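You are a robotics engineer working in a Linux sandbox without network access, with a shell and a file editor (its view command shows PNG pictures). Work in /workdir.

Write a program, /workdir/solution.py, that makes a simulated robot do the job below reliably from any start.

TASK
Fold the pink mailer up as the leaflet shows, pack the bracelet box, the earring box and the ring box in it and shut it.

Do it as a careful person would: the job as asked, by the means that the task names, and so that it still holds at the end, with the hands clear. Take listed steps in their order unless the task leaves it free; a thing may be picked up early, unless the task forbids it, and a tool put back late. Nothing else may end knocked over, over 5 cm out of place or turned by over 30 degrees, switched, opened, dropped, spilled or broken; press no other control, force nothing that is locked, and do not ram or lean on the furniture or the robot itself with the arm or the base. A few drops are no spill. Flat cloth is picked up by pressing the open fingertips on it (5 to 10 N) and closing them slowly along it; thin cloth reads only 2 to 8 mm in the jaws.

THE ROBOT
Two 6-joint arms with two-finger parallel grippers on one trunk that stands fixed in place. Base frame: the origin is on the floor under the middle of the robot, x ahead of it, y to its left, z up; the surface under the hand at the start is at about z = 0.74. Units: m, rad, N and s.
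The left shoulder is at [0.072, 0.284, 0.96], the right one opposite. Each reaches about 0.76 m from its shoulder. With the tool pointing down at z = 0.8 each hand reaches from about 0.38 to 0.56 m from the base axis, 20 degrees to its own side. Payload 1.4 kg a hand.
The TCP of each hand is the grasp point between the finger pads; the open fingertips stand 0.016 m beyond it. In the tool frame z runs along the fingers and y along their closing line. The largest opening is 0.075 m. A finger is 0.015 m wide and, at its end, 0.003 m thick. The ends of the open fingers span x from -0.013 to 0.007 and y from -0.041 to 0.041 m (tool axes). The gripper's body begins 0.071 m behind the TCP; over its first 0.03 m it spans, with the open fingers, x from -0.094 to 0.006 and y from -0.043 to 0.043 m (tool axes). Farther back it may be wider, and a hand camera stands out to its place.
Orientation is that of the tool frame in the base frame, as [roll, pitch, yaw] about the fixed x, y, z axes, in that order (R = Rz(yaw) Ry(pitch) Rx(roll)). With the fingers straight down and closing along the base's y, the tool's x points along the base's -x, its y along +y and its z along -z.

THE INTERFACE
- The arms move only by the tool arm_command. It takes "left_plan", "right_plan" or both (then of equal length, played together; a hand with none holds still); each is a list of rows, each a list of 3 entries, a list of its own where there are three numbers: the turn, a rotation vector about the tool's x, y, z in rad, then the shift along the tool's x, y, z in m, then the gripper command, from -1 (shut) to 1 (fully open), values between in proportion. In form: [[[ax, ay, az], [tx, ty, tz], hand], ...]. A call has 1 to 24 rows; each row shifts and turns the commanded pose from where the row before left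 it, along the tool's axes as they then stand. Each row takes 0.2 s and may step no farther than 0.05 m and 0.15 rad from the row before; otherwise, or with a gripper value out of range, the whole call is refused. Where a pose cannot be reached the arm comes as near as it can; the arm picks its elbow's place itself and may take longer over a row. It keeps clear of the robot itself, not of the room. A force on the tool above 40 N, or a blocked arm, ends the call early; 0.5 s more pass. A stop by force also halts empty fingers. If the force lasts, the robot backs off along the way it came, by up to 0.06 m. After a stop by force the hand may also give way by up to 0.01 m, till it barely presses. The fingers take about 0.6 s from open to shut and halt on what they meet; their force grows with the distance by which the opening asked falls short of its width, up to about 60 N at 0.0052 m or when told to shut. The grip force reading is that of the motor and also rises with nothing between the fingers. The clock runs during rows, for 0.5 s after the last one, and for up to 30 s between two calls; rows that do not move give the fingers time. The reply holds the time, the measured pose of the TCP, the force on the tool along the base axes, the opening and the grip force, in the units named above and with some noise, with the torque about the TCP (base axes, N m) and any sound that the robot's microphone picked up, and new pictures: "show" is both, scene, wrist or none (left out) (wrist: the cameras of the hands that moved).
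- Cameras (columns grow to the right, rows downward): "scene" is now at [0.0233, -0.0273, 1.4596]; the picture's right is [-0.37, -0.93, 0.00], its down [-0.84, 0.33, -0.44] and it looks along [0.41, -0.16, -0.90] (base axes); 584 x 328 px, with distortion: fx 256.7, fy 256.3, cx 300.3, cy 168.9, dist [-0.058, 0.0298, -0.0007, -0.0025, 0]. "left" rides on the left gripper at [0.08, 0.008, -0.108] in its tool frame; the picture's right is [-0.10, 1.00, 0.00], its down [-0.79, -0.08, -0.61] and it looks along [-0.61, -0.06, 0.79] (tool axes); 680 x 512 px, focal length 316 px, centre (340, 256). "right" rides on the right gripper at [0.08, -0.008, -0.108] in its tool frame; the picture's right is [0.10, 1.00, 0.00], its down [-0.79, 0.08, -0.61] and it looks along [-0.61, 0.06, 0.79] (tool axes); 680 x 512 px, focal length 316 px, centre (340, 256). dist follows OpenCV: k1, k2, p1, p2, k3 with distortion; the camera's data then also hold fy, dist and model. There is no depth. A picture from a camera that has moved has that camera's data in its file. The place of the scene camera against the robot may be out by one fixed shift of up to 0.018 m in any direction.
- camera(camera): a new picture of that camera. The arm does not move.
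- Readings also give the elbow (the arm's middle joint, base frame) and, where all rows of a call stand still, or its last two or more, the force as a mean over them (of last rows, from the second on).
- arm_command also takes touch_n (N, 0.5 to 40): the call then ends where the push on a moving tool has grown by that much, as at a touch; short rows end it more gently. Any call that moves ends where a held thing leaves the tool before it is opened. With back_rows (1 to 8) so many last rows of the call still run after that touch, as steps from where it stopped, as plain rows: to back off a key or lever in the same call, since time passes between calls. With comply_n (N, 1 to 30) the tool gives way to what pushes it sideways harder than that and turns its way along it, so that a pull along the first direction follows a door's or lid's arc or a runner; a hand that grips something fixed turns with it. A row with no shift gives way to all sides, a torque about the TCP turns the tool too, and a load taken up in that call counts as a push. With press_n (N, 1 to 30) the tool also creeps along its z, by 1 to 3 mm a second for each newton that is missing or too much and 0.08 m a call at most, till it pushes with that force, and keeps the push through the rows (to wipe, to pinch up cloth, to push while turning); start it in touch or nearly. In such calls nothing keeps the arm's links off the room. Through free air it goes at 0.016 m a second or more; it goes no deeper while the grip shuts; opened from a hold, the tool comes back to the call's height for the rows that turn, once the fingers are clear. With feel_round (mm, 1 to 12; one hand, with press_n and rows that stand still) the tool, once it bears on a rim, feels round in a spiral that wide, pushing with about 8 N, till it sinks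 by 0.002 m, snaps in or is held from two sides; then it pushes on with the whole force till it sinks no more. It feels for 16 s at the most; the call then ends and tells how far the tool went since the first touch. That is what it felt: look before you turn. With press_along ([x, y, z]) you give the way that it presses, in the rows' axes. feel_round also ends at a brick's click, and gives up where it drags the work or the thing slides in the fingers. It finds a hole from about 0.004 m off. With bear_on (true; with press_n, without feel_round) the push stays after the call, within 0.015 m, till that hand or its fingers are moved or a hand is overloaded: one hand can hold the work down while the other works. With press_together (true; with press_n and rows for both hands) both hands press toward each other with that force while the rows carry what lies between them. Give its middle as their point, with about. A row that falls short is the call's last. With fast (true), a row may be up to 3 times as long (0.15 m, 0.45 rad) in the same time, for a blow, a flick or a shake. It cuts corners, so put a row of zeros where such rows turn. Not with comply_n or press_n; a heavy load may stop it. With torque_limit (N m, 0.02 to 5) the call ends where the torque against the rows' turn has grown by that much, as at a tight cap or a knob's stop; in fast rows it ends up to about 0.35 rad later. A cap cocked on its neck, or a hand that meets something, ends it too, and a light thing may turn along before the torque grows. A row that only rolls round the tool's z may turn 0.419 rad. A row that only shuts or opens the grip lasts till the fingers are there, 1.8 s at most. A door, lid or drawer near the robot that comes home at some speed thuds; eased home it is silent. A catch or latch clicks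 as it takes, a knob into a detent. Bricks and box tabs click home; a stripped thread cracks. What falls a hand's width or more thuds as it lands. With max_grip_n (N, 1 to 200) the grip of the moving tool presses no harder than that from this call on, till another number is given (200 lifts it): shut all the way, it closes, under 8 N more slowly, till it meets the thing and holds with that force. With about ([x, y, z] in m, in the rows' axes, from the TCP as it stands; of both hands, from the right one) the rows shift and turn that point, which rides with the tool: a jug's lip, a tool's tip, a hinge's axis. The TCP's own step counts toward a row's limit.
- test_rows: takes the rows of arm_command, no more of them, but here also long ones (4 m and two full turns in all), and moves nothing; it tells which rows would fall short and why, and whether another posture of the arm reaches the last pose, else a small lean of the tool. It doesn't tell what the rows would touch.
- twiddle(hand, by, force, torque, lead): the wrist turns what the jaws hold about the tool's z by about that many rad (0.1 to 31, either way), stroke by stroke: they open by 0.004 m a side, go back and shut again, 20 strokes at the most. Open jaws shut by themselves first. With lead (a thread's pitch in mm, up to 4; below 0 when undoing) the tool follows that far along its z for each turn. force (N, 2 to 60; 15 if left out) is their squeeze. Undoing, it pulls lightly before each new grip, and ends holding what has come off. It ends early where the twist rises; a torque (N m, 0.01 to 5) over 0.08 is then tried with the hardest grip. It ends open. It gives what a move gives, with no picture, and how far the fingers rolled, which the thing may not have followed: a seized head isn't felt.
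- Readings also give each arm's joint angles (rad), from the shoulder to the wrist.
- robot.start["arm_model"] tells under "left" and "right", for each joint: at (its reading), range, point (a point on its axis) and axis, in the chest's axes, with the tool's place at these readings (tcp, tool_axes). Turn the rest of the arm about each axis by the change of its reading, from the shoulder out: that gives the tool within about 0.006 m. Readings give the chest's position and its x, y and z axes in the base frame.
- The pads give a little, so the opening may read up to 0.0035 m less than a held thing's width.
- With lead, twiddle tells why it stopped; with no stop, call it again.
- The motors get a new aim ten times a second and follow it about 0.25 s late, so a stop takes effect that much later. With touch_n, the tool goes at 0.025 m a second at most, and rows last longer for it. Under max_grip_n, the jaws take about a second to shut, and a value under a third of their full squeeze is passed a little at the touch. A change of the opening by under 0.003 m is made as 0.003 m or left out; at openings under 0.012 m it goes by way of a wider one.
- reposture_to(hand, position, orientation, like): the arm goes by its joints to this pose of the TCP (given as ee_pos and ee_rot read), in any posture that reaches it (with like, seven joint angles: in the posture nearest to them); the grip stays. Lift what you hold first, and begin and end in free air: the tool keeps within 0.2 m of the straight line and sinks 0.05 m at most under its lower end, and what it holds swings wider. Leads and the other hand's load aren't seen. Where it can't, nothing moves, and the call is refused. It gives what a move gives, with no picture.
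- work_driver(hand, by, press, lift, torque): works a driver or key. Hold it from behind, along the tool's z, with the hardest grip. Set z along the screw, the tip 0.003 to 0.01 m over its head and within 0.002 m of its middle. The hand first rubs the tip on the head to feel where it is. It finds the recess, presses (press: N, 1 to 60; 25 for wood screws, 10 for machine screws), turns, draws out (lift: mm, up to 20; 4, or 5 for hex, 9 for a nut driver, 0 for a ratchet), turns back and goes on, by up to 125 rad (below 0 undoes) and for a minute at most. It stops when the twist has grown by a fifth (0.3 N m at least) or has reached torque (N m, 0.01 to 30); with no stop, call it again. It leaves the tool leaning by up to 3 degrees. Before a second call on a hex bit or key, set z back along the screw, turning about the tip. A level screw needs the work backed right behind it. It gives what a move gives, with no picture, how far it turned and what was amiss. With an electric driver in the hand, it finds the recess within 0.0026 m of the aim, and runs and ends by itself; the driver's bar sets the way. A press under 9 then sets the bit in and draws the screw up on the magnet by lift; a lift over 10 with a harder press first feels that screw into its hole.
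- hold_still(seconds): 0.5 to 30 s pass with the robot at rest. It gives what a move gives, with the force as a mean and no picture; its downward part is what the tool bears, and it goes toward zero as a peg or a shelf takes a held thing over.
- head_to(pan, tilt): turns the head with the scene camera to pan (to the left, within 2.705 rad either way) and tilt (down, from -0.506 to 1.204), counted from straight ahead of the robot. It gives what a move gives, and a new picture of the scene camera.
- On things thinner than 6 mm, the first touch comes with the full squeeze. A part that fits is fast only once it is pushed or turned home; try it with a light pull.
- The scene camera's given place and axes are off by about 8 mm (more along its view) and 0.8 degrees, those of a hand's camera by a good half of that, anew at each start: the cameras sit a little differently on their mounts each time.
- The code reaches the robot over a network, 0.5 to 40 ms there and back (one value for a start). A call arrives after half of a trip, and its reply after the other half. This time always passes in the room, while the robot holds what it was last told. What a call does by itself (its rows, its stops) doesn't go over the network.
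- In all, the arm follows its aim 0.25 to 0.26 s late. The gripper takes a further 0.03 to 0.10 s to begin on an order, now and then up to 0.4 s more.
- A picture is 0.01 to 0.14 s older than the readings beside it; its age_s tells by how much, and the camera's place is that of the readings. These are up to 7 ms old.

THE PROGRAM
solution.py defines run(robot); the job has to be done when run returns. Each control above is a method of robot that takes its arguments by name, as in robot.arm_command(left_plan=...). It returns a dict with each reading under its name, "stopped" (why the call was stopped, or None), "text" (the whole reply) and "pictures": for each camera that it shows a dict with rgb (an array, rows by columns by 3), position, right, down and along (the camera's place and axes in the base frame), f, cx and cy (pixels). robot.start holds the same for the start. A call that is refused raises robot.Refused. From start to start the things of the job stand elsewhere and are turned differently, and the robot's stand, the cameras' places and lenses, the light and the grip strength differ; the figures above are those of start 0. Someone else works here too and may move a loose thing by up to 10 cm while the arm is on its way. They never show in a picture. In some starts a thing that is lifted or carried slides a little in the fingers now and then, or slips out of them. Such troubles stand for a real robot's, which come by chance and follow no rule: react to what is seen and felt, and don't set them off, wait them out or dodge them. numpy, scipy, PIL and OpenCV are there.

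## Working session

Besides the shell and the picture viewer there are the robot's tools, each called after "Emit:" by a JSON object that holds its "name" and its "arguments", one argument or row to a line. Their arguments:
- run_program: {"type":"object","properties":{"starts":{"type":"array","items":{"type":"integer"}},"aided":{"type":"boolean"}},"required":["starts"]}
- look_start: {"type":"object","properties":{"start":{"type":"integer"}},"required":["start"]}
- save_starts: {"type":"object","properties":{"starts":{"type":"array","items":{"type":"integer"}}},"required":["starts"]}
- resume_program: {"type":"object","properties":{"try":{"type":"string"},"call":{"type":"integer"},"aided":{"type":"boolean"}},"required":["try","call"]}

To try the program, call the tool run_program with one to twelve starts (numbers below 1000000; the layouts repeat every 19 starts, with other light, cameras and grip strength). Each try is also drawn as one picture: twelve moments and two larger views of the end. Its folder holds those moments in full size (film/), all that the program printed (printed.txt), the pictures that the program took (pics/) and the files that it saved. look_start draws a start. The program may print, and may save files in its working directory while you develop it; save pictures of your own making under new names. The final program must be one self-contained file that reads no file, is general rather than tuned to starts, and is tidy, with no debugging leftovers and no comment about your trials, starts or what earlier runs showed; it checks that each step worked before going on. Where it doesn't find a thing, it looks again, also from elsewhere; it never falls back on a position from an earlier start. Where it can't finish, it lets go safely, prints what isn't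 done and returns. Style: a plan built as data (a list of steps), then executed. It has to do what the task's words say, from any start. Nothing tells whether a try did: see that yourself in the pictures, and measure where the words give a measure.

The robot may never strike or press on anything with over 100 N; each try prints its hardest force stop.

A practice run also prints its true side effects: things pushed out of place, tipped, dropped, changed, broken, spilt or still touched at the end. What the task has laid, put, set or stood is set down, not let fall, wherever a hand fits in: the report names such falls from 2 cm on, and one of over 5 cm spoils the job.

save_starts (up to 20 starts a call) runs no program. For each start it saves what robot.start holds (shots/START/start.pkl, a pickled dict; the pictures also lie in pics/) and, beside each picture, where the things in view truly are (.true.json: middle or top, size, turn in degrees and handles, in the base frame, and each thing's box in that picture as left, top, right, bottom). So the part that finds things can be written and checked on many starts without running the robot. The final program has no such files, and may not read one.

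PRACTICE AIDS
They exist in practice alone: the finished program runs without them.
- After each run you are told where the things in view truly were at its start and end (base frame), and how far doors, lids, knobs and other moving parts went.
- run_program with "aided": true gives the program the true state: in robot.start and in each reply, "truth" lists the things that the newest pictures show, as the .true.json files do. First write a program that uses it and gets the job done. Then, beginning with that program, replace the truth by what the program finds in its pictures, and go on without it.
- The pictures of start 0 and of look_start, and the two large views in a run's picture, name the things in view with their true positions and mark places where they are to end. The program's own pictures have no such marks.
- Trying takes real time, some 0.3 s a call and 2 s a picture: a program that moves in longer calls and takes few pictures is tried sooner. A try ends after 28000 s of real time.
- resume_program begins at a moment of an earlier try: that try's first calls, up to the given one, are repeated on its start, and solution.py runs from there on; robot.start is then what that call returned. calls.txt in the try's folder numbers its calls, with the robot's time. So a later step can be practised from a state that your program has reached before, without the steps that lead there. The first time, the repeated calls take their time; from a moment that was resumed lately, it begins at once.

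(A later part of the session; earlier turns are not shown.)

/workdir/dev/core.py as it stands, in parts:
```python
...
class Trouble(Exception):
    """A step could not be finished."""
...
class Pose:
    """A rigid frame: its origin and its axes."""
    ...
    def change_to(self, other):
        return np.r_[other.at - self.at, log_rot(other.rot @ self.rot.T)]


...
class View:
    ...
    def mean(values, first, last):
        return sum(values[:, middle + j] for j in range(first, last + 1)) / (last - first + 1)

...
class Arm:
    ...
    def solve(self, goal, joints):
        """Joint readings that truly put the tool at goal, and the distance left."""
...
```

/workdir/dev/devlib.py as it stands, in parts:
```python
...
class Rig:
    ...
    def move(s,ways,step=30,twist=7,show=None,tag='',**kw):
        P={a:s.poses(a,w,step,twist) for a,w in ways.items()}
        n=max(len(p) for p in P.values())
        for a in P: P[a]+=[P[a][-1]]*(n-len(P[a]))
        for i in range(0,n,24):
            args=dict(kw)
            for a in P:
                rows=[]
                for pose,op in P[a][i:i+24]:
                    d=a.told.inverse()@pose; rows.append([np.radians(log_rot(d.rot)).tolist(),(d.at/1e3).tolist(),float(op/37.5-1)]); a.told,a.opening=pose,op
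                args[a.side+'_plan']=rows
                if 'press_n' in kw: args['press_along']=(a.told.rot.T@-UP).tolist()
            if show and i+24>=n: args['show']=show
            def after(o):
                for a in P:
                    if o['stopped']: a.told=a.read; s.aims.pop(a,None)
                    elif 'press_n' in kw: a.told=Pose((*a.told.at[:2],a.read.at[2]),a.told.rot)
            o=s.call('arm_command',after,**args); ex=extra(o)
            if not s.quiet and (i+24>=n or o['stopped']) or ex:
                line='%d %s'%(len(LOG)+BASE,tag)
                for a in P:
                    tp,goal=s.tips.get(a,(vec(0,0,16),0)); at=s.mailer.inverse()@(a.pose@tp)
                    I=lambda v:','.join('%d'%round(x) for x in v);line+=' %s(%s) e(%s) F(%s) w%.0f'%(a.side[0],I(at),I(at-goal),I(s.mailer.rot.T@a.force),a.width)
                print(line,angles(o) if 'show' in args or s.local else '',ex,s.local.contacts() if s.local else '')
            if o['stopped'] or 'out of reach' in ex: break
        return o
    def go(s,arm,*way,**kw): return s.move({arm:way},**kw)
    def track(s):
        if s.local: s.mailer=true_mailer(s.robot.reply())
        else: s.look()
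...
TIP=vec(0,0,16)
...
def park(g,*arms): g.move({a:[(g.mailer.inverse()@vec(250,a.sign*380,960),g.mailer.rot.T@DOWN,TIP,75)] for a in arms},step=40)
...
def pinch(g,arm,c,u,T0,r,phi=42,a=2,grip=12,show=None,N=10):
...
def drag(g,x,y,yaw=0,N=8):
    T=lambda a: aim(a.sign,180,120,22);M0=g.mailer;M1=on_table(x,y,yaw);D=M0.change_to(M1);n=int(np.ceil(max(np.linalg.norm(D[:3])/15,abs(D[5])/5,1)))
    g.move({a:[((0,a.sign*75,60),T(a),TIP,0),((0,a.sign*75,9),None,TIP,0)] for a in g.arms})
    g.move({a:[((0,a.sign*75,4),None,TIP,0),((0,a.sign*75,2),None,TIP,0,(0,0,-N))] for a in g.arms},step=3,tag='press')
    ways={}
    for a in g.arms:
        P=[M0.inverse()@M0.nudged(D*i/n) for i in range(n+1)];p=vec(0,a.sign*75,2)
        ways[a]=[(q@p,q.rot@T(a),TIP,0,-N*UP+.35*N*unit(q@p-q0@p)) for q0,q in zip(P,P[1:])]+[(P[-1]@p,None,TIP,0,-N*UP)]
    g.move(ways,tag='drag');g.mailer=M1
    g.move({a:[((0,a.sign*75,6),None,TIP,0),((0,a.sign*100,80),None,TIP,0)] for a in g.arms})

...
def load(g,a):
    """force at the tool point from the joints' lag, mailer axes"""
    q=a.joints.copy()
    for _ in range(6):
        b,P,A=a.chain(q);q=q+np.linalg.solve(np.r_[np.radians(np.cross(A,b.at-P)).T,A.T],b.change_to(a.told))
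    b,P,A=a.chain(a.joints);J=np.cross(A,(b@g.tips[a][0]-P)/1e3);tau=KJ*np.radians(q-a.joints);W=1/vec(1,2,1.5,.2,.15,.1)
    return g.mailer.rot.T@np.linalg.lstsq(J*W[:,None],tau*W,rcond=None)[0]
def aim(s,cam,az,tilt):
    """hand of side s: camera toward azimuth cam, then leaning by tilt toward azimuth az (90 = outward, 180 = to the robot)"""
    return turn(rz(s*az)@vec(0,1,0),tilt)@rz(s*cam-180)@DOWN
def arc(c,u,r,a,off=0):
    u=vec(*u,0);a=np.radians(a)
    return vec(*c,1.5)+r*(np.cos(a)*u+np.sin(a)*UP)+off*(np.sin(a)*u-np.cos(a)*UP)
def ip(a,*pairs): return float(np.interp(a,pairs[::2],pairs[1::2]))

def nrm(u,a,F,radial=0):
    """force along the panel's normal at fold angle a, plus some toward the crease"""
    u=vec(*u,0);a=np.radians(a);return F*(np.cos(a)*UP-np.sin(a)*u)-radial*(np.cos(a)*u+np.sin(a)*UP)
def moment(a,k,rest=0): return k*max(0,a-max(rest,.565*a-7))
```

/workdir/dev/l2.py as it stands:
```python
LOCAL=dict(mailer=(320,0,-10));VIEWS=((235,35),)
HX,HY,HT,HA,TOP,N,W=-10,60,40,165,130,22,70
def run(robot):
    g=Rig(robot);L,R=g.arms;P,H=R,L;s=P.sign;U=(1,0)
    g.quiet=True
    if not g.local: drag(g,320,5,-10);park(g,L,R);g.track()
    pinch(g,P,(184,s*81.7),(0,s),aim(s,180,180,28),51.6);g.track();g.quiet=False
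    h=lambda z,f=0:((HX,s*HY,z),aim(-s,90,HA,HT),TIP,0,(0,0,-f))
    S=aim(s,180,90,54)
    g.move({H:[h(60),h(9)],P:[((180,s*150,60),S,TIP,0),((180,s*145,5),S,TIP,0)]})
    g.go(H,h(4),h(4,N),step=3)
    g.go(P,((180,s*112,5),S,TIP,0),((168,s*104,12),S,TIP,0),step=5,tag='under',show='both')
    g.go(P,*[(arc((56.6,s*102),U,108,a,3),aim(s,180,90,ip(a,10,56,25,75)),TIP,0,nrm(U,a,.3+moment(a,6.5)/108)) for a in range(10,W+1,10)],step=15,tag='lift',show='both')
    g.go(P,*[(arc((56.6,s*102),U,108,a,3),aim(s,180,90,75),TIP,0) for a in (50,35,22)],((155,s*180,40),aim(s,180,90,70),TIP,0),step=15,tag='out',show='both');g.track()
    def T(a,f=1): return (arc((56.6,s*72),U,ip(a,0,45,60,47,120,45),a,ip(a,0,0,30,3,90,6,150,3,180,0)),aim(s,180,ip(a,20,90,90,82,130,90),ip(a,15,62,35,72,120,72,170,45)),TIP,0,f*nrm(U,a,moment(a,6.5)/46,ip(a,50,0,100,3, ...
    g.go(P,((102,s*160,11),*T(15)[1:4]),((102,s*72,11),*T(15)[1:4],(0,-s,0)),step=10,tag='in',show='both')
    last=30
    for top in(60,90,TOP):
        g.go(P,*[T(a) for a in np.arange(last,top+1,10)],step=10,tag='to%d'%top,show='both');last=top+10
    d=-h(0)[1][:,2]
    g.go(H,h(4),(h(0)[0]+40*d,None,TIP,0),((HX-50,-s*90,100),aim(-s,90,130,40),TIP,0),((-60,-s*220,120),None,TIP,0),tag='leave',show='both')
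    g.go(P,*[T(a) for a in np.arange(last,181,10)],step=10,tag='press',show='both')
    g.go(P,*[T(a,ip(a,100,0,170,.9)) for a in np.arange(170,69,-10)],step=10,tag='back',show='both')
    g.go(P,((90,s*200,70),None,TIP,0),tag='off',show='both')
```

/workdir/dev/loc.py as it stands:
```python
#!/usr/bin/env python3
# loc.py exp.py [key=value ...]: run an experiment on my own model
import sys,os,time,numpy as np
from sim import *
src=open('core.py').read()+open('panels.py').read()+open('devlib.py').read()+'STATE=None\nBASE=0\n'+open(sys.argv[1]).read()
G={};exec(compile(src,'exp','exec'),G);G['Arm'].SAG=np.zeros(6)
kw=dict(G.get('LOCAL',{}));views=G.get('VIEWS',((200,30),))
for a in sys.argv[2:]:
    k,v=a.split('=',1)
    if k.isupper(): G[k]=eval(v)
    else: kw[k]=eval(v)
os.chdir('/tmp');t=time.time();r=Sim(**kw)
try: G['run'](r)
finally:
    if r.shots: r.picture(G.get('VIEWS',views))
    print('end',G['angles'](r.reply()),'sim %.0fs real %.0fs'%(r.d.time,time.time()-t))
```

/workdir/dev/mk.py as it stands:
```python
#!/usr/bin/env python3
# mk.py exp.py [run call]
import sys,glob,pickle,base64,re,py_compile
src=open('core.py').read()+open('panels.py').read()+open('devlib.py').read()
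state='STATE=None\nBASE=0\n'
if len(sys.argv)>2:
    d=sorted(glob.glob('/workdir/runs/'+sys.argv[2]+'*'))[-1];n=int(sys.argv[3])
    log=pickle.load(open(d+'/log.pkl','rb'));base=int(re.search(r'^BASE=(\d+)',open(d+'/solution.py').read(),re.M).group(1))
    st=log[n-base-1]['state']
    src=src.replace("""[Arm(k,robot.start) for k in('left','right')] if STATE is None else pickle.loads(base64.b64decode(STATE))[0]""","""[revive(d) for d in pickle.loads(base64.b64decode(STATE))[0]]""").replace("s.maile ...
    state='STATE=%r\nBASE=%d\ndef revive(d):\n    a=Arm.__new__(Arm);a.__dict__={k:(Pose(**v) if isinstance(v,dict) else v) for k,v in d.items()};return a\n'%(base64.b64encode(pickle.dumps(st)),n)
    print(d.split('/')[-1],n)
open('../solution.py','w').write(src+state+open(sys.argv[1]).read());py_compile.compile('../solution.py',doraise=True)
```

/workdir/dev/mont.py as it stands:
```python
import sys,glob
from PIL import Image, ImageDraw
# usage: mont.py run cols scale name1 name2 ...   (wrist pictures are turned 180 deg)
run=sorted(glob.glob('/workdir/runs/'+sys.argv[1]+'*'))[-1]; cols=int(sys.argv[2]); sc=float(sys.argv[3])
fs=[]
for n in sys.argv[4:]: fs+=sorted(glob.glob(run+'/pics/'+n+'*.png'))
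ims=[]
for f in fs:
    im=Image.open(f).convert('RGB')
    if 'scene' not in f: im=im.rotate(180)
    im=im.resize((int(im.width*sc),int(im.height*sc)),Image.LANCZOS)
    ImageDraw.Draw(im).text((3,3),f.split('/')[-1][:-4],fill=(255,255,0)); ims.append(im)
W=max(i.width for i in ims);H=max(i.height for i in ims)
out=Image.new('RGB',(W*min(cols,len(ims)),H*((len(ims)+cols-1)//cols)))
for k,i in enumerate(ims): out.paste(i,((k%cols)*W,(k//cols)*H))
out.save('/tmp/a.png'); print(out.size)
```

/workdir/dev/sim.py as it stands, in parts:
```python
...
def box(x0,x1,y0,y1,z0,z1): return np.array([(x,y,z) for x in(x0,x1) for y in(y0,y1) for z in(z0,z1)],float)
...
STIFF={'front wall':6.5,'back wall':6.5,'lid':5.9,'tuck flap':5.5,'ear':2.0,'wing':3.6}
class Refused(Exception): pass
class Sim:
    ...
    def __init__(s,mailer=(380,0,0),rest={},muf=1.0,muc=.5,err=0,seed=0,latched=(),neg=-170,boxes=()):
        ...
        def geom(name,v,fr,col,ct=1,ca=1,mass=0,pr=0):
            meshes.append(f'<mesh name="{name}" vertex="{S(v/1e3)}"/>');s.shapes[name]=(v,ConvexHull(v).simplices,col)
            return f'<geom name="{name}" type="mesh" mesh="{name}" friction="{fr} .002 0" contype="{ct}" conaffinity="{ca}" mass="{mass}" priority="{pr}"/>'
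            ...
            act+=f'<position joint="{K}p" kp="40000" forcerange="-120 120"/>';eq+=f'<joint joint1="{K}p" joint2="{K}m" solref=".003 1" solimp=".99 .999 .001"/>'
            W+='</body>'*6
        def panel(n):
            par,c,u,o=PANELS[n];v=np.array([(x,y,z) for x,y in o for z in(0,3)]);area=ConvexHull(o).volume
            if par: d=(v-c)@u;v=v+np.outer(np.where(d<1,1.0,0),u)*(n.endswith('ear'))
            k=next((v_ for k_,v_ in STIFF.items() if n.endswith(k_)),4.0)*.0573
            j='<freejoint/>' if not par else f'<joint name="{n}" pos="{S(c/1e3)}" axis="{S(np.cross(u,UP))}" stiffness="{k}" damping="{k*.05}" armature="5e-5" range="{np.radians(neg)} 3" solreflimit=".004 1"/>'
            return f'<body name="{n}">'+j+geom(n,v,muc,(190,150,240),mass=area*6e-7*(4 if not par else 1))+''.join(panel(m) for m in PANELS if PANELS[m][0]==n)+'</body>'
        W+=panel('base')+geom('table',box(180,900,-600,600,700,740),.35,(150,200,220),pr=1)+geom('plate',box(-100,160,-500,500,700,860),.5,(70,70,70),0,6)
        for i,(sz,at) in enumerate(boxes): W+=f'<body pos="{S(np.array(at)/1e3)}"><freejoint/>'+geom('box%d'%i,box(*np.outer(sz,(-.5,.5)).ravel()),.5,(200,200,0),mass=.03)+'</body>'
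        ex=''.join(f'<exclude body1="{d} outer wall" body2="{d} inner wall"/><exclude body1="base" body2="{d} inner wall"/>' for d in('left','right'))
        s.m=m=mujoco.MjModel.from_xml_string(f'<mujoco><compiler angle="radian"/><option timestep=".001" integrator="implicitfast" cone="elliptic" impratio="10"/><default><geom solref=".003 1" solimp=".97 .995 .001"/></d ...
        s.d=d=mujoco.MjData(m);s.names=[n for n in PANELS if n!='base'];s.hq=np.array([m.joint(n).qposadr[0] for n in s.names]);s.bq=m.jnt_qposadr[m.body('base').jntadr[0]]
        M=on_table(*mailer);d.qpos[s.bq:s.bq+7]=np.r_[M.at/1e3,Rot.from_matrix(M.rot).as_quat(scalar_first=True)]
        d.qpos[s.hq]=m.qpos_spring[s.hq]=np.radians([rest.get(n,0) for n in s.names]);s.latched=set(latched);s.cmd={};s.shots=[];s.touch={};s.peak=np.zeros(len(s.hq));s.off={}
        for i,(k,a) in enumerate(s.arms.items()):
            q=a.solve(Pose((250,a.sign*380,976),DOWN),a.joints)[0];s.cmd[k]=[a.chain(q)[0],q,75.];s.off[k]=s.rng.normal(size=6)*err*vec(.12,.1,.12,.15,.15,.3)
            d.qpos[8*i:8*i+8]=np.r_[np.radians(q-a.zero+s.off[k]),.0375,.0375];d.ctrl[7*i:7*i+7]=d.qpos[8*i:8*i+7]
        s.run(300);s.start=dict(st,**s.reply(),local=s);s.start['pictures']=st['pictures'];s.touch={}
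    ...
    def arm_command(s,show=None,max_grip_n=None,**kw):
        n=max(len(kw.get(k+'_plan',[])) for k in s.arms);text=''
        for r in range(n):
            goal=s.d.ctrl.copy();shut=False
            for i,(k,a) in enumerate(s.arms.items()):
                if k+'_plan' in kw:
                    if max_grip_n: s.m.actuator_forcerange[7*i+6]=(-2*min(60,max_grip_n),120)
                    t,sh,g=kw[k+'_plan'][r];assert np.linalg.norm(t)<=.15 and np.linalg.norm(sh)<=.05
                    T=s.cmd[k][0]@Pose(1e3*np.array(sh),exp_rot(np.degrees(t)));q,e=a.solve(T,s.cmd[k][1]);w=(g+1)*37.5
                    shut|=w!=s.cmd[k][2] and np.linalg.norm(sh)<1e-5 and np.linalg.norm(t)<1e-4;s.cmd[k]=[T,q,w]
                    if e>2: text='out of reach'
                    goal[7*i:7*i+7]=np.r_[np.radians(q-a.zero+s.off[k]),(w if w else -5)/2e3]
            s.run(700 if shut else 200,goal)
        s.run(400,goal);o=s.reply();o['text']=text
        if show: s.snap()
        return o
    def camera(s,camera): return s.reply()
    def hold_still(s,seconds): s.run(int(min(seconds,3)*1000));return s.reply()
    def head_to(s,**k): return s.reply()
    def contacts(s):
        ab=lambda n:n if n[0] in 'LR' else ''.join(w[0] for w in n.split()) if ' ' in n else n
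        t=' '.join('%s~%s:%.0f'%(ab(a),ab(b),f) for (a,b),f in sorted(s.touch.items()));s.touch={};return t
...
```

```bash
cd /workdir/dev; cat > keep.py <<'E'
import pickle,re,numpy as np,mujoco
from sim import *
np.set_printoptions(precision=0,suppress=True,linewidth=200)
T=pickle.load(open('/workdir/runs/022_start13/tests.pkl','rb'));r=Sim();m,d=r.m,r.d
def put(side,P):
    a=r.arms[side];q,e=a.solve(P,r.cmd[side][1]);i=0 if side=='left' else 8;d.qpos[i:i+6]=np.radians(q-a.zero);d.qpos[i+6:i+8]=0;mujoco.mj_kinematics(m,d);return e
def cloud(n): b=d.body(m.geom(n).bodyid[0]);return r.shapes[n][0]@b.xmat.reshape(3,3).T+b.xpos*1e3
rows=[]
for kind,side,P,t in T:
    mm=re.search(r'row 3: the arm would meet (.*?); short by ([\d.]+) m',t)
    if not mm or 'row 2' in t or 'row 1' in t: continue
    sh=1e3*float(mm.group(2))
    if kind=='body' and 'body' in mm.group(1):
        put(side,Pose(P[2][0]+(sh,0,0),P[2][1]));K=side[0].upper()
        C={n[1:]:cloud(n) for n in r.shapes if n[0]==K and n[1:] not in('upper',)}
        low=sorted((v[v[:,2]<900][:,0].min(),k) for k,v in C.items() if (v[:,2]<900).any())
        k=low[0][1];v=C[k];v=v[v[:,2]<900];p=v[v[:,0].argmin()];rows.append((k,*p,C[k][:,2].min(),C['cam'].mean(0)))
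    if kind=='arms' and 'other' in mm.group(1):
        for k,s in(('left',1),('right',-1)): put(k,Pose(P[k][2][0]+(0,s*sh,0),P[k][2][1]))
        D=sorted((1e3*mujoco.mj_geomDistance(m,d,m.geom(a).id,m.geom(b).id,.2,None),a,b) for a in r.shapes if a[0]=='L' for b in r.shapes if b[0]=='R')
        print('%.0f %s-%s'%D[0],end='; ')
print();print(len(rows))
for k in sorted(set(x[0] for x in rows)):
    print(k,' '.join('(%.0f,%.0f,%.0f)'%(x[1],abs(x[2]),x[4]) for x in sorted(rows,key=lambda x:x[4]) if x[0]==k))
E
python3 keep.py
```

```text
-25 Lm2-Rbody; -11 Lmotor-Rbody; -25 Lbody-Rm2; -20 Lwrist2-Rmotor; -21 Lbody-Rp2; -20 Lbody-Rbody; -9 Lbody-Rp2; -0 Lbody-Rbody; 0 Lbar-Rm2; -21 Lwrist2-Rwrist2; -32 Lm2-Rbody; 0 Lbody-Rwrist2; -18 Lm2-Rbody; 31 Lbody-Rbody; 0 Lbody-Rwrist; -10 Lbody-Rbody; 0 Lbar-Rwrist2; 0 Lbody-Rbody; -56 Lbody-Rbody; -29 Lp2-Rbody; -4 Lbody-Rp2; -4 Lbody-Rbody; -2 Lbody-Rm2; -30 Lbody-Rbody; -32 Lbody-Rbody; -32 Lbody-Rbody; -17 Lbody-Rbody; -16 Lwrist2-Rmotor; -3 Lwrist2-Rwrist2; -38 Lbody-Rbody; -40 Lbody-Rp2; 0 Lp1-Rbody; -20 Lwrist2-Rwrist2; -4 Lbody-Rbody; 18 Lbody-Rbody; -21 Lwrist2-Rwrist2; -22 Lp2-Rbody; -8 Lbody-Rp2; -14 Lbody-Rp2; -23 Lbody-Rbody; -28 Lbody-Rm2; -27 Lbody-Rp2; -11 Lbody-Rbody; -27 Lbody-Rcam; -29 Lbody-Rm2; -12 Lbody-Rp2; -2 Lbody-Rbody; 0 Lm2-Rbody; 0 Lm2-Rmotor; -32 Lm2-Rbody; -33 Lm2-Rbody; -0 Lbody-Rbody; -17 Lwrist2-Rwrist; -27 Lbody-Rbody; 2 Lbody-Rbody; -23 Lwrist2-Rwrist2; 0 Lbody-Rwrist2; -56 Lbody-Rbody; -2 Lbody-Rbody; 23 Lbody-Rwrist2; -20 Lm2-Rbody; -24 Lbody-Rbody; -13 Lwrist2-Rwrist2; 2 Lwrist2-Rwrist2; -11 Lbody-Rwrist2; -24 Lbody-Rp2; 0 Lwrist2-Rwrist2; -20 Lmotor-Rcam; 38 Lbody-Rbody; -11 Lwrist2-Rbar; 0 Lbody-Rbody; -25 Lbody-Rp2; -7 Lbody-Rbody; -33 Lwrist2-Rwrist2; -21 Lm1-Rbody; -16 Lbody-Rp2; -14 Lwrist2-Rwrist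; -29 Lbody-Rbody; 45 Lbody-Rbody; -3 Lbody-Rbody; -8 Lbody-Rbody; -15 Lbody-Rbody; -26 Lm2-Rbody; -11 Lwrist2-Rwrist2; -40 Lm2-Rbody; -19 Lbody-Rbody; 8 Lbody-Rp2; -44 Lbody-Rbody; -36 Lbody-Rp2; 0 Lbody-Rp1; -6 Lbody-Rbody; -6 Lbody-Rbody; -23 Lbody-Rbar; -29 Lbar-Rbody; 0 Lbody-Rp2; -23 Lbody-Rbody; 0 Lm2-Rp1; -9 Lbody-Rp2; 28 Lbody-Rbody; -34 Lbody-Rbody; -54 Lbody-Rbody; 4 Lbody-Rbody; -41 Lbody-Rbody; 21 Lbody-Rcam; 0 Lwrist2-Rwrist2; -29 Lbody-Rbody; 
125
body (180,345,819) (175,72,820) (176,147,828) (180,104,828) (179,5,831) (188,292,833) (171,153,835) (170,254,837) (171,53,843) (177,133,845) (177,11,845) (177,241,846) (179,94,846) (170,212,854) (174,132,854) (181,207,857) (170,135,859) (175,52,864) (169,74,865) (166,75,869) (171,257,872) (168,187,873) (161,79,882) (171,325,885) (167,247,886) (171,230,886) (191,296,888) (161,146,892) (156,69,892) (152,117,900)
cam (151,327,773) (149,67,783) (146,381,785) (168,239,790) (145,255,797) (150,295,801) (143,314,802) (146,161,804) (147,5,805) (147,212,810) (153,171,813) (150,252,813) (145,98,818) (149,251,821) (147,107,823) (146,30,823) (146,315,824) (144,249,826) (142,115,830) (144,410,832) (138,255,832) (141,144,834) (134,322,834) (154,209,834) (138,167,836) (119,151,837) (83,76,839) (147,46,841) (98,298,842) (85,166,843) (134,145,843) (83,277,845) (125,433,845) (66,16,845) (142,365,845) (143,339,846) (127,362,846) (82,291,846) (164,275,848) (154,168,849) (85,278,850) (84,273,850) (76,16,851) (84,279,852) (69,184,852) (84,287,853) (72,358,853) (135,213,854) (154,164,854) (63,206,857) (83,228,858) (113,418,858) (157,441,858) (51,6,861) (131,176,862) (109,366,862) (82,285,862) (33,46,864) (82,111,864) (158,174,864) (78,278,864) (146,198,868) (40,52,868) (81,157,872) (134,362,872) (170,167,873) (165,393,874) (146,275,874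) (121,34,875) (78,14,875) (79,353,876) (114,214,876) (179,341,876) (111,104,880) (82,78,884) (164,111,885) (100,171,885) (81,109,887) (164,372,888) (157,163,889) (138,171,894) (140,290,897) (141,326,899) (95,121,899)
m1 (166,322,851)
m2 (180,328,874)
p0 (189,252,837)
p1 (167,5,852)
p2 (163,53,861) (190,198,866) (168,33,867) (224,236,867) (183,268,870)
wrist2 (128,206,863) (144,43,880)
```

```bash
cd /workdir/dev; python3 - <<'E'
import pickle,numpy as np
from core import *
np.set_printoptions(precision=1,suppress=True,linewidth=200)
L=pickle.load(open('/workdir/runs/021_start13/log.pkl','rb'))
for i,d in enumerate(L[:16]):
    print(i+16,round(d['time_s'],1),*[Pose(**a['told']).change_to(Pose(**a['read'])) for a in d['state'][0]])
E
```

```text
16 49.9 [ 1.8  0.7  1.2  0.3 -0.   0.1] [ 0.4 -1.7  1.6 -0.  -0.3  0.2]
17 51.2 [ 8.1 -7.1  9.8 -2.2 -1.6  0.1] [ 9.5  7.8 10.   2.6 -2.   0.1]
18 53.2 [ 25.5 -11.3   8.5  -2.8  -6.1   0.3] [33.  14.3  9.1  3.5 -5.5 -0.2]
19 54.7 [-8.1  2.1 -4.2  0.7  3.1 -0.1] [ 2.2 -2.  -5.4 -0.8  2.7  0.6]
20 57.1 [-0.4  0.3  1.7  0.2  2.7 -0.3] [13.2 -0.3 -1.3  0.1  2.4  1. ]Traceback (most recent call last):
  File "<stdin>", line 6, in <module>
KeyError: 'time_s'
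```

```bash
cd /workdir/dev; python3 - <<'E'
s=open('devlib.py').read()
s=s.replace("T=lambda a: aim(a.sign,180,120,22);M0=g.mailer;","T=lambda a: aim(a.sign,140,110,22);M0=g.mailer;X=np.clip(385-(M0.at[0]+x)/2,-30,85);").replace("(0,a.sign*75","(X,a.sign*75").replace("((0,a.sign*100,80)","((X,a.sign*100,80)")
s=s.replace("            if o['stopped'] or 'out of reach' in ex: break","            if o['stopped'] or 'out of reach' in ex:\n                if 'out of reach' in ex and not s.local: raise Trouble('short')\n                break")
open('devlib.py','w').write(s)
s=open('sim.py').read()
s=s.replace("            s.run(700 if shut else 200,goal)\n","""            s.run(700 if shut else 200,goal)
            for nm,(v,_,_) in s.shapes.items():
                if nm[0] in'LR' and nm[1:] not in('upper','fore'):
                    b=s.d.body(s.m.geom(nm).bodyid[0]);w=v@b.xmat.reshape(3,3).T+b.xpos*1e3;cam=nm[1:] in('cam','bar');w=w[w[:,2]<(845 if cam else 890)]
                    if len(w) and w[:,0].min()<(156 if cam else 184): s.touch[nm,'KEEP']=max(s.touch.get((nm,'KEEP'),0),(156 if cam else 184)-w[:,0].min())
""").replace("+geom('plate',box(-100,160,-500,500,700,860),.5,(70,70,70),0,6)","").replace("if ' ' in n else n","if ' ' in n else n")
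open('sim.py','w').write(s)
s=open('l2.py').read().replace("if not g.local: drag(g,320,5,-10)","drag(g,320,5,-10)").replace("(320,0,-10)","(421,5,-7)").replace("g.quiet=True","g.quiet=not g.local")
open('l2.py','w').write(s)
E
./loc.py l2.py | cut -c1-230 | grep -e drag -e KEEP -e miss -e above; ./mk.py l2.py 009 15
```

```text
3 drag l(-69,64,5) e(13,2,3) F(5,1,10) w-0 r(-78,-86,6) e(12,2,4) F(5,1,10) w-0  M343,5,740 -9 t0  Lp0~base:31 Rm0~base:34
6 above r(183,-80,8) e(-1,-1,0) F(-3,-1,1) w61  M340,5,740 -9 t0  
20 leave l(-60,220,120) e(0,0,0) F(-4,-4,1) w-0 Rw=18 b=120 lid=2 M331,12,740 -7 t0  Lbody~KEEP:2 Lbody~rlw:1 Lbody~tf:0 Lm0~base:27 Rm0~bw:11 Rm2~rbe:1 base~lbe:6 base~rbe:7 lbe~low:2 rbe~row:3
009_start13 15
```

```bash
cd /workdir/dev; sed -i 's/drag(g,320,5,-10);park(g,L,R);g.track()/drag(g,305,5,-10);park(g,L,R);g.track()/' l2.py; ./mk.py l2.py 009 15
```

```text
009_start13 15
```

Emit:
{"name": "resume_program", "arguments": {
  "try": "009_start13",
  "call": 15,
  "aided": true
}}

```text
start 13: the program crashed; ended at 81 s after 14 calls; force stops 0; side effects: order box is still touched; picture: runs/023_start13/film.png
truly, at the start (base frame, m): pink mailer middle [0.421, 0.005, 0.741], turned -97.0 degrees; bracelet box middle [0.419, -0.299, 0.749], turned 132.0 degrees; pink mailer inside top [0.425, 0.005, 0.743], turned -97.0 degrees; earring box middle [0.318, -0.262, 0.749], turned -94.0 degrees; ring box middle [0.395, 0.36, 0.75], turned -80.0 degrees; pink mailer left front ear middle [0.35, 0.129, 0.741], turned to -0.0 degrees (shut 90.0, open 0.0); pink mailer right wall top middle [0.403, -0.152, 0.741], turned to 0.0 degrees (shut 90.0, open 0.0); pink mailer right inner wall middle [0.399, -0.185, 0.741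], turned to 0.0 degrees (shut 90.0, open 0.0); pink mailer right outer wall middle [0.407, -0.118, 0.741], turned to -0.0 degrees (shut 90.0, open 0.0); pink mailer right front ear middle [0.323, -0.099, 0.741], turned to -0.0 degrees (shut 90.0, open 0.0); pink mailer front wall middle [0.335, 0.015, 0.741], turned to 0.0 degrees (shut 90.0, open 0.0); pink mailer left outer wall middle [0.436, 0.128, 0.741], turned to -0.0 degrees (shut 90.0, open 0.0); pink mailer left wall top middle [0.44, 0.162, 0.741], turned to 0.0 degrees (shut 90.0, open 0.0); pink mailer right back ear middle [0.493, -0.119, 0.741], turned to 0.0 degrees (shut 90.0, open 0.0); pink mailer left inner wall middle [0.444, 0.195, 0.741], turned to 0.0 degrees (shut 90.0, open 0.0); pink mailer left back ear middle [0.52, 0.109, 0.741], turned to 0.0 degrees (shut 90.0, open 0.0)
truly, at the end (base frame, m): pink mailer middle [0.337, 0.006, 0.741], turned -99.0 degrees; bracelet box middle [0.419, -0.299, 0.749], turned 132.0 degrees; pink mailer inside top [0.341, 0.006, 0.743], turned -99.0 degrees; earring box middle [0.318, -0.262, 0.749], turned -94.0 degrees; ring box middle [0.395, 0.36, 0.75], turned -80.0 degrees; pink mailer right lid wing middle [0.491, -0.124, 0.747], turned to 14.3 degrees (shut 90.0, open 0.0); pink mailer right outer wall middle [0.317, -0.116, 0.742], turned to 0.0 degrees (shut 90.0, open 0.0); pink mailer front wall middle [0.252, 0.02, 0.742], turned to 0.2 degrees (shut 90.0, open 0.0); pink mailer right front ear middle [0.234, -0.093, 0.742], turned to 0.0 degrees (shut 90.0, open 0.0); pink mailer right back ear middle [0.403, -0.121, 0.742], turned to 0.3 degrees (shut 90.0, open 0.0); pink mailer right wall top middle [0.312, -0.15, 0.742], turned to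 -0.0 degrees (shut 90.0, open 0.0); pink mailer back wall middle [0.423, -0.008, 0.741], turned to 0.0 degrees (shut 90.0, open 0.0); pink mailer right inner wall middle [0.306, -0.182, 0.742], turned to -0.0 degrees (shut 90.0, open 0.0); pink mailer lid middle [0.507, -0.022, 0.742], turned to 0.0 degrees (shut 90.0, open 0.0); pink mailer left outer wall middle [0.357, 0.129, 0.742], turned to 0.0 degrees (shut 90.0, open 0.0); pink mailer left front ear middle [0.271, 0.133, 0.742], turned to 0.0 degrees (shut 90.0, open 0.0)
truly, parts that move: pink mailer left front ear turns from 90 (shut) to 0 (open) degrees: -0 at the start, -0 to -0 on the way, 0 at the end; pink mailer right wall top turns from 90 (shut) to 0 (open) degrees: 0 at the start, 0 to 0 on the way, -0 at the end; pink mailer right inner wall turns from 90 (shut) to 0 (open) degrees: 0 at the start, 0 to 0 on the way, -0 at the end; pink mailer right outer wall turns from 90 (shut) to 0 (open) degrees: -0 at the start, -0 to 0.1 on the way, 0 at the end; pink mailer right front ear turns from 90 (shut) to 0 (open) degrees: -0 at the start, -0 to -0 on the way, 0 at the end; pink mailer front wall turns from 90 (shut) to 0 (open) degrees: 0 at the start, 0 to 0.2 on the way, 0.2 at the end; pink mailer left outer wall turns from 90 (shut) to 0 (open) degrees: -0 at the start, -0 to 0.1 on the way, 0 at the end; pink mailer left wall top turns from 90 (shut) to 0 (open) degrees: 0 at the start, 0 to 0 on the way, 0 at the end
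21 look  M337,6,742 -10 t0
27 look Rw=14 M336,7,742 -10 t0
28  l(-11,-60,9) e(-1,0,0) F(-2,3,4) w0 r(180,-146,4) e(0,-1,-1) F(0,-1,1) w0   
29  l(-13,-55,-1) e(-3,5,-5) F(-6,-1,25) w0  left hand out of reach, approached as far as the arm can: row 6 (row 6: the arm would meet the robot's body; short by 0.009 m and  
Traceback (most recent call last):
  File "solution.py", line 497, in run
    g.go(H,h(4),h(4,N),step=3)
    ~~~~^^^^^^^^^^^^^^^^^^^^^^
  File "solution.py", line 408, in go
    def go(s,arm,*way,**kw): return s.move({arm:way},**kw)
                                    ~~~~~~^^^^^^^^^^^^^^^^
  File "solution.py", line 405, in move
    if 'out of reach' in ex and not s.local: raise Trouble('short')
                                             ^^^^^^^^^^^^^^^^^^^^^^
<run_path>.Trouble: short
```

```bash
cd /workdir/dev; python3 - <<'E'
s=open('sim.py').read()
a=s.index("            for nm,(v,_,_) in s.shapes.items():");b=s.index("        s.run(400,goal)")
s=s[:a]+"""            s.d2.qpos[:]=s.d.qpos;s.d2.qpos[:6]=goal[:6];s.d2.qpos[8:14]=goal[7:13];mujoco.mj_kinematics(s.m,s.d2)
            for nm,(v,_,_) in s.shapes.items():
                if nm[0] in'LR' and nm[1:] not in('upper','fore'):
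                    b=s.d2.body(s.m.geom(nm).bodyid[0]);w=v@b.xmat.reshape(3,3).T+b.xpos*1e3;cam=nm[1:] in('cam','bar');w=w[w[:,2]<(845 if cam else 890)]
                    if len(w) and w[:,0].min()<(156 if cam else 184): s.touch[nm,'KEEP']=max(s.touch.get((nm,'KEEP'),0),(156 if cam else 184)-w[:,0].min())
            near=min((1e3*mujoco.mj_geomDistance(s.m,s.d2,s.m.geom('L'+a).id,s.m.geom('R'+b).id,.03,None) or 30,a,b) for a in PARTS for b in PARTS)
            if near[0]<20: s.touch['L'+near[1],'R'+near[2]+'!']=max(s.touch.get(('L'+near[1],'R'+near[2]+'!'),0),20-near[0])
"""+s[b:]
s=s.replace("s.d=d=mujoco.MjData(m);","s.d=d=mujoco.MjData(m);s.d2=mujoco.MjData(m);").replace("class Refused","PARTS=('body','motor','cam','wrist','wrist2','p1','m1','p2','m2')\nclass Refused")
open('sim.py','w').write(s)
s=open('l2.py').read().replace("-10,60,40,165,130,22,70","-5,55,33,155,125,18,70").replace("(421,5,-7)","(336,7,-10)").replace("    drag(g,305,5,-10);park(g,L,R);g.track()\n    pinch(","    if g.local: pinch(")
open('l2.py','w').write(s)
E
./loc.py l2.py | cut -c1-230 | grep -e KEEP -e miss -e '!' -e leave -e to125; ./mk.py l2.py 023 27
```

```text
14 to125 r(41,-76,44) e(3,-4,1) F(9,-5,8) w-0 Rw=11 b=119 lid=-5 M333,11,740 -7 t0  Lbody~rlw:1 Lm0~base:25 Rm0~bw:9 Rm2~rbe:8 rbe~row:12
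15 leave l(-60,220,120) e(0,0,0) F(-4,-4,1) w-0 Rw=18 b=58 M286,32,740 -18 t0  Lbody~rlw:1 Lm0~base:25 Rm0~bw:4 Rm2~rbe:10 rbe~row:12
023_start13 27
```

```bash
cd /workdir/dev; sed -i 's/-5,55,33,155,125,18,70/-15,55,33,155,145,18,70/; s/for top in(60,90,TOP)/for top in(60,90,120,TOP)/' l2.py; ./loc.py l2.py | cut -c1-230 | grep -e KEEP -e miss -e '!' -e leave -e to145; ./mk.py l2.py 023 27
```

```text
15 to145 r(41,-75,38) e(16,-3,5) F(8,-5,12) w-0 Lbe=-2 Rbe=-2 Rw=11 b=123 lid=-6 M332,12,740 -7 t0  Lbody~rlw:1 Lm0~base:25 Rm0~bw:13 Rm2~rbe:12 base~lbe:5 base~rbe:5 lbe~low:2 rbe~row:15
16 leave l(-60,220,120) e(0,0,0) F(-4,-4,1) w-0 Rw=18 b=120 lid=2 M325,16,740 -8 t0  Lbody~lid:1 Lbody~rlw:1 Lbody~tf:1 Lm0~base:25 Rm0~bw:13 base~lbe:5 base~rbe:5 lbe~low:1 rbe~row:1
023_start13 27
```

Emit:
{"name": "resume_program", "arguments": {
  "try": "023_start13",
  "call": 27,
  "aided": true
}}

```text
start 13: the program ran to its end; ended at 109 s after 15 calls; force stops 0; side effects: none; picture: runs/024_start13/film.png
truly, at the start (base frame, m): pink mailer middle [0.421, 0.005, 0.741], turned -97.0 degrees; bracelet box middle [0.419, -0.299, 0.749], turned 132.0 degrees; pink mailer inside top [0.425, 0.005, 0.743], turned -97.0 degrees; earring box middle [0.318, -0.262, 0.749], turned -94.0 degrees; ring box middle [0.395, 0.36, 0.75], turned -80.0 degrees; pink mailer left front ear middle [0.35, 0.129, 0.741], turned to -0.0 degrees (shut 90.0, open 0.0); pink mailer right wall top middle [0.403, -0.152, 0.741], turned to 0.0 degrees (shut 90.0, open 0.0); pink mailer right inner wall middle [0.399, -0.185, 0.741], turned to 0.0 degrees (shut 90.0, open 0.0); pink mailer right outer wall middle [0.407, -0.118, 0.741], turned to -0.0 degrees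 (shut 90.0, open 0.0); pink mailer right front ear middle [0.323, -0.099, 0.741], turned to -0.0 degrees (shut 90.0, open 0.0); pink mailer front wall middle [0.335, 0.015, 0.741], turned to 0.0 degrees (shut 90.0, open 0.0); pink mailer left outer wall middle [0.436, 0.128, 0.741], turned to -0.0 degrees (shut 90.0, open 0.0); pink mailer left wall top middle [0.44, 0.162, 0.741], turned to 0.0 degrees (shut 90.0, open 0.0); pink mailer right back ear middle [0.493, -0.119, 0.741], turned to 0.0 degrees (shut 90.0, open 0.0); pink mailer left inner wall middle [0.444, 0.195, 0.741], turned to 0.0 degrees (shut 90.0, open 0.0); pink mailer left back ear middle [0.52, 0.109, 0.741], turned to 0.0 degrees (shut 90.0, open 0.0)
truly, at the end (base frame, m): pink mailer middle [0.339, 0.007, 0.742], turned -99.0 degrees; bracelet box middle [0.409, -0.2, 0.749], turned 133.0 degrees; pink mailer inside top [0.343, 0.006, 0.743], turned -99.0 degrees; earring box middle [0.318, -0.262, 0.749], turned -94.0 degrees; ring box middle [0.395, 0.36, 0.75], turned -80.0 degrees; pink mailer right inner wall middle [0.308, -0.182, 0.742], turned to 0.0 degrees (shut 90.0, open 0.0); pink mailer right back ear middle [0.405, -0.12, 0.742], turned to 0.3 degrees (shut 90.0, open 0.0); pink mailer right wall top middle [0.314, -0.149, 0.742], turned to -0.0 degrees (shut 90.0, open 0.0); pink mailer right outer wall middle [0.319, -0.116, 0.742], turned to 0.0 degrees (shut 90.0, open 0.0); pink mailer left inner wall middle [0.369, 0.196, 0.742], turned to -0.0 degrees (shut 90.0, open 0.0); pink mailer right lid wing middle [0.493, -0.122, 0.752], turned to 26.6 degrees (shut 90.0, open 0.0); pink mailer left wall top middle [0.364, 0.163, 0.742], turned to 0.0 degrees (shut 90.0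, open 0.0); pink mailer left front ear middle [0.273, 0.134, 0.742], turned to 0.0 degrees (shut 90.0, open 0.0); pink mailer left outer wall middle [0.359, 0.129, 0.742], turned to 0.0 degrees (shut 90.0, open 0.0); pink mailer right front ear middle [0.236, -0.093, 0.742], turned to 0.0 degrees (shut 90.0, open 0.0); pink mailer back wall middle [0.425, -0.007, 0.742], turned to 0.0 degrees (shut 90.0, open 0.0)
truly, parts that move: pink mailer left front ear turns from 90 (shut) to 0 (open) degrees: -0 at the start, -0 to -0 on the way, 0 at the end; pink mailer right wall top turns from 90 (shut) to 0 (open) degrees: 0 at the start, 0 to 0 on the way, -0 at the end; pink mailer right inner wall turns from 90 (shut) to 0 (open) degrees: 0 at the start, 0 to 0 on the way, 0 at the end; pink mailer right outer wall turns from 90 (shut) to 0 (open) degrees: -0 at the start, -0 to 0.1 on the way, 0 at the end; pink mailer right front ear turns from 90 (shut) to 0 (open) degrees: -0 at the start, -0 to -0 on the way, 0 at the end; pink mailer front wall turns from 90 (shut) to 0 (open) degrees: 0 at the start, 0 to 0.2 on the way, 0.2 at the end; pink mailer left outer wall turns from 90 (shut) to 0 (open) degrees: -0 at the start, -0 to 0.1 on the way, 0 at the end; pink mailer left wall top turns from 90 (shut) to 0 (open) degrees: 0 at the start, 0 to 0 on the way, 0 at the end
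33 look Rw=27 M337,6,741 -9 t0
```

```bash
cd /workdir/dev; cat ../runs/024_start13/printed.txt; python3 mont.py 024 4 0.55 '*right' 
```

```text
33 look Rw=27 M337,6,741 -9 t0
(1496, 843)
```

View /tmp/a.png

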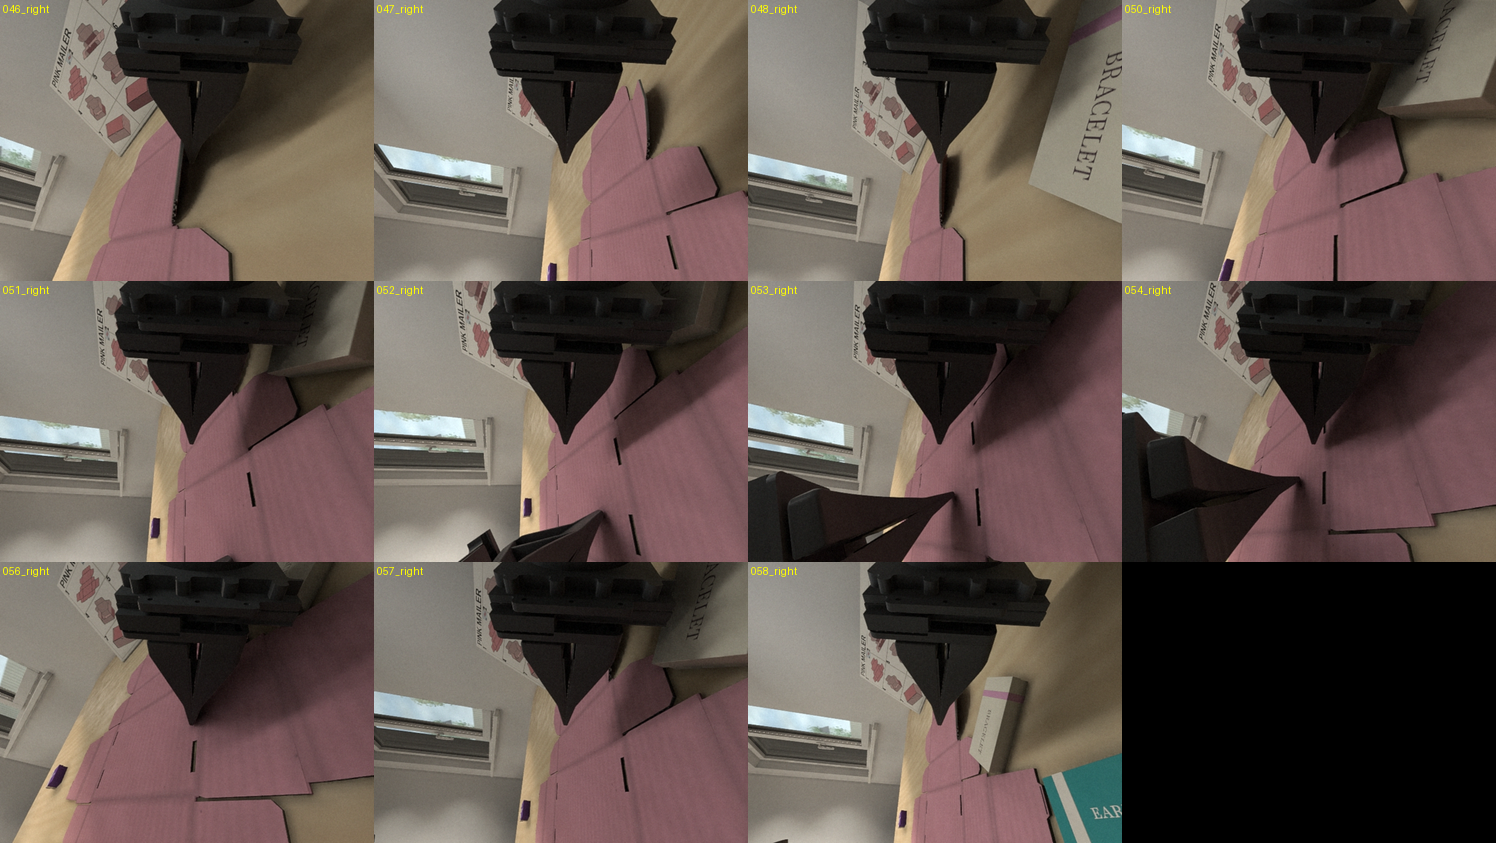

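```bash
cd /workdir/dev; cat > e13.py <<'E'
def run(robot):
    g=Rig(robot);L,R=g.arms;P,H=R,L;s=P.sign;U=(1,0)
    g.go(P,((176,s*100,5),aim(s,180,90,54),TIP,0),step=5,tag='under',show='both')
    for a in (5,10,15,20,28,36,44,52,60):
        g.go(P,(arc((56.6,s*ip(a,5,96,20,90)),U,118,a,2),aim(s,180,90,ip(a,5,56,15,75)),TIP,0,nrm(U,a,.3+moment(a,6.5)/108)),step=6,tag='lift%d'%a,show='both')
    for a in (45,30,15):
        g.go(P,(arc((56.6,s*90),U,118,a,2),aim(s,180,90,75),TIP,0),step=8,tag='down%d'%a,show='both')
E
./mk.py e13.py 024 30
```

```text
024_start13 30
```

Emit:
{"name": "resume_program", "arguments": {
  "try": "024_start13",
  "call": 30,
  "aided": true
}}

```text
start 13: the program ran to its end; ended at 99 s after 13 calls; force stops 0; side effects: order box is still touched; picture: runs/025_start13/film.png
truly, at the start (base frame, m): pink mailer middle [0.421, 0.005, 0.741], turned -97.0 degrees; bracelet box middle [0.419, -0.299, 0.749], turned 132.0 degrees; pink mailer inside top [0.425, 0.005, 0.743], turned -97.0 degrees; earring box middle [0.318, -0.262, 0.749], turned -94.0 degrees; ring box middle [0.395, 0.36, 0.75], turned -80.0 degrees; pink mailer left front ear middle [0.35, 0.129, 0.741], turned to -0.0 degrees (shut 90.0, open 0.0); pink mailer right wall top middle [0.403, -0.152, 0.741], turned to 0.0 degrees (shut 90.0, open 0.0); pink mailer right inner wall middle [0.399, -0.185, 0.741], turned to 0.0 degrees (shut 90.0, open 0.0); pink mailer right outer wall middle [0.407, -0.118, 0.741], turned to -0.0 degrees (shut 90.0, open 0.0); pink mailer right front ear middle [0.323, -0.099, 0.741], turned to -0.0 degrees (shut 90.0, open 0.0); pink mailer front wall middle [0.335, 0.015, 0.741], turned to 0.0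 degrees (shut 90.0, open 0.0); pink mailer left outer wall middle [0.436, 0.128, 0.741], turned to -0.0 degrees (shut 90.0, open 0.0); pink mailer left wall top middle [0.44, 0.162, 0.741], turned to 0.0 degrees (shut 90.0, open 0.0); pink mailer right back ear middle [0.493, -0.119, 0.741], turned to 0.0 degrees (shut 90.0, open 0.0); pink mailer left inner wall middle [0.444, 0.195, 0.741], turned to 0.0 degrees (shut 90.0, open 0.0); pink mailer left back ear middle [0.52, 0.109, 0.741], turned to 0.0 degrees (shut 90.0, open 0.0)
truly, at the end (base frame, m): pink mailer middle [0.337, 0.007, 0.741], turned -99.0 degrees; bracelet box middle [0.419, -0.299, 0.749], turned 132.0 degrees; pink mailer inside top [0.341, 0.006, 0.743], turned -99.0 degrees; earring box middle [0.318, -0.262, 0.749], turned -94.0 degrees; ring box middle [0.395, 0.36, 0.75], turned -80.0 degrees; pink mailer right lid wing middle [0.48, -0.121, 0.792], turned to 19.3 degrees (shut 90.0, open 0.0); pink mailer front wall middle [0.251, 0.02, 0.742], turned to 0.2 degrees (shut 90.0, open 0.0); pink mailer right outer wall middle [0.317, -0.116, 0.742], turned to 0.0 degrees (shut 90.0, open 0.0); pink mailer right back ear middle [0.401, -0.12, 0.752], turned to 0.3 degrees (shut 90.0, open 0.0); pink mailer right front ear middle [0.234, -0.093, 0.742], turned to 0.0 degrees (shut 90.0, open 0.0); pink mailer lid middle [0.499, -0.02, 0.785], turned to 0.7 degrees (shut 90.0, open 0.0); pink mailer right wall top middle [0.312, -0.149, 0.742], turned to -0.0 degrees (shut 90.0, open 0.0); pink mailer back wall middle [0.421, -0.007, 0.753], turned to 21.6 degrees (shut 90.0, open 0.0); pink mailer tuck flap middle [0.574, -0.032, 0.816], turned to 0.3 degrees (shut 90.0, open 0.0);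 pink mailer right inner wall middle [0.306, -0.182, 0.742], turned to -0.0 degrees (shut 90.0, open 0.0); pink mailer left outer wall middle [0.357, 0.129, 0.742], turned to 0.0 degrees (shut 90.0, open 0.0)
truly, parts that move: pink mailer left front ear turns from 90 (shut) to 0 (open) degrees: -0 at the start, -0 to -0 on the way, 0 at the end; pink mailer right wall top turns from 90 (shut) to 0 (open) degrees: 0 at the start, 0 to 0 on the way, -0 at the end; pink mailer right inner wall turns from 90 (shut) to 0 (open) degrees: 0 at the start, 0 to 0 on the way, -0 at the end; pink mailer right outer wall turns from 90 (shut) to 0 (open) degrees: -0 at the start, -0 to -0 on the way, 0 at the end; pink mailer right front ear turns from 90 (shut) to 0 (open) degrees: -0 at the start, -0 to -0 on the way, 0 at the end; pink mailer front wall turns from 90 (shut) to 0 (open) degrees: 0 at the start, 0 to 0.2 on the way, 0.2 at the end; pink mailer left outer wall turns from 90 (shut) to 0 (open) degrees: -0 at the start, -0 to -0 on the way, 0 at the end; pink mailer left wall top turns from 90 (shut) to 0 (open) degrees: 0 at the start, 0 to 0 on the way, 0 at the end
31 under r(175,-103,3) e(-1,-3,-2) F(-7,-3,3) w0 Rw=34 M337,6,741 -9 t0  
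32 lift5 r(175,-99,5) e(1,-3,-5) F(5,-3,-3) w0 Rw=37 M337,6,741 -9 t0  
33 lift10 r(173,-96,17) e(0,-2,-3) F(-7,-1,2) w0 Rw=37 b=4 M337,6,741 -9 t0  
34 lift15 r(173,-93,27) e(2,-1,-4) F(0,-2,2) w0 Rw=32 b=9 lid=4 M337,6,741 -9 t0  
35 lift20 r(169,-92,35) e(1,-2,-5) F(8,-2,-8) w0 Rw=31 b=13 lid=6 M337,6,741 -9 t0  
36 lift28 r(163,-92,50) e(2,-2,-5) F(7,-2,-7) w0 Rw=32 b=20 lid=7 M337,6,741 -9 t0  
37 lift36 r(155,-92,63) e(2,-2,-6) F(5,-2,-6) w0 Rw=32 b=28 lid=7 M337,6,741 -9 t0  
38 lift44 r(144,-92,76) e(1,-2,-6) F(6,-4,-6) w0 Rw=34 b=37 lid=7 M337,6,741 -9 t0  
39 lift52 r(132,-92,87) e(1,-2,-6) F(6,-1,-4) w0 Rw=34 b=46 lid=7 M337,6,741 -9 t0  
40 lift60 r(116,-91,98) e(-1,-1,-5) F(6,-1,-5) w0 Rw=33 b=56 lid=7 M337,7,741 -9 t0  
41 down45 r(143,-91,81) e(2,-1,-3) F(-5,-1,2) w0 Rw=24 b=43 lid=5 M337,7,741 -9 t0  
42 down30 r(162,-91,57) e(2,-1,-2) F(-5,1,3) w0 Rw=25 b=30 lid=2 M337,7,741 -9 t0  
43 down15 r(171,-91,28) e(0,-1,-2) F(-5,0,5) w0 Rw=19 b=22 M337,7,741 -9 t0
```

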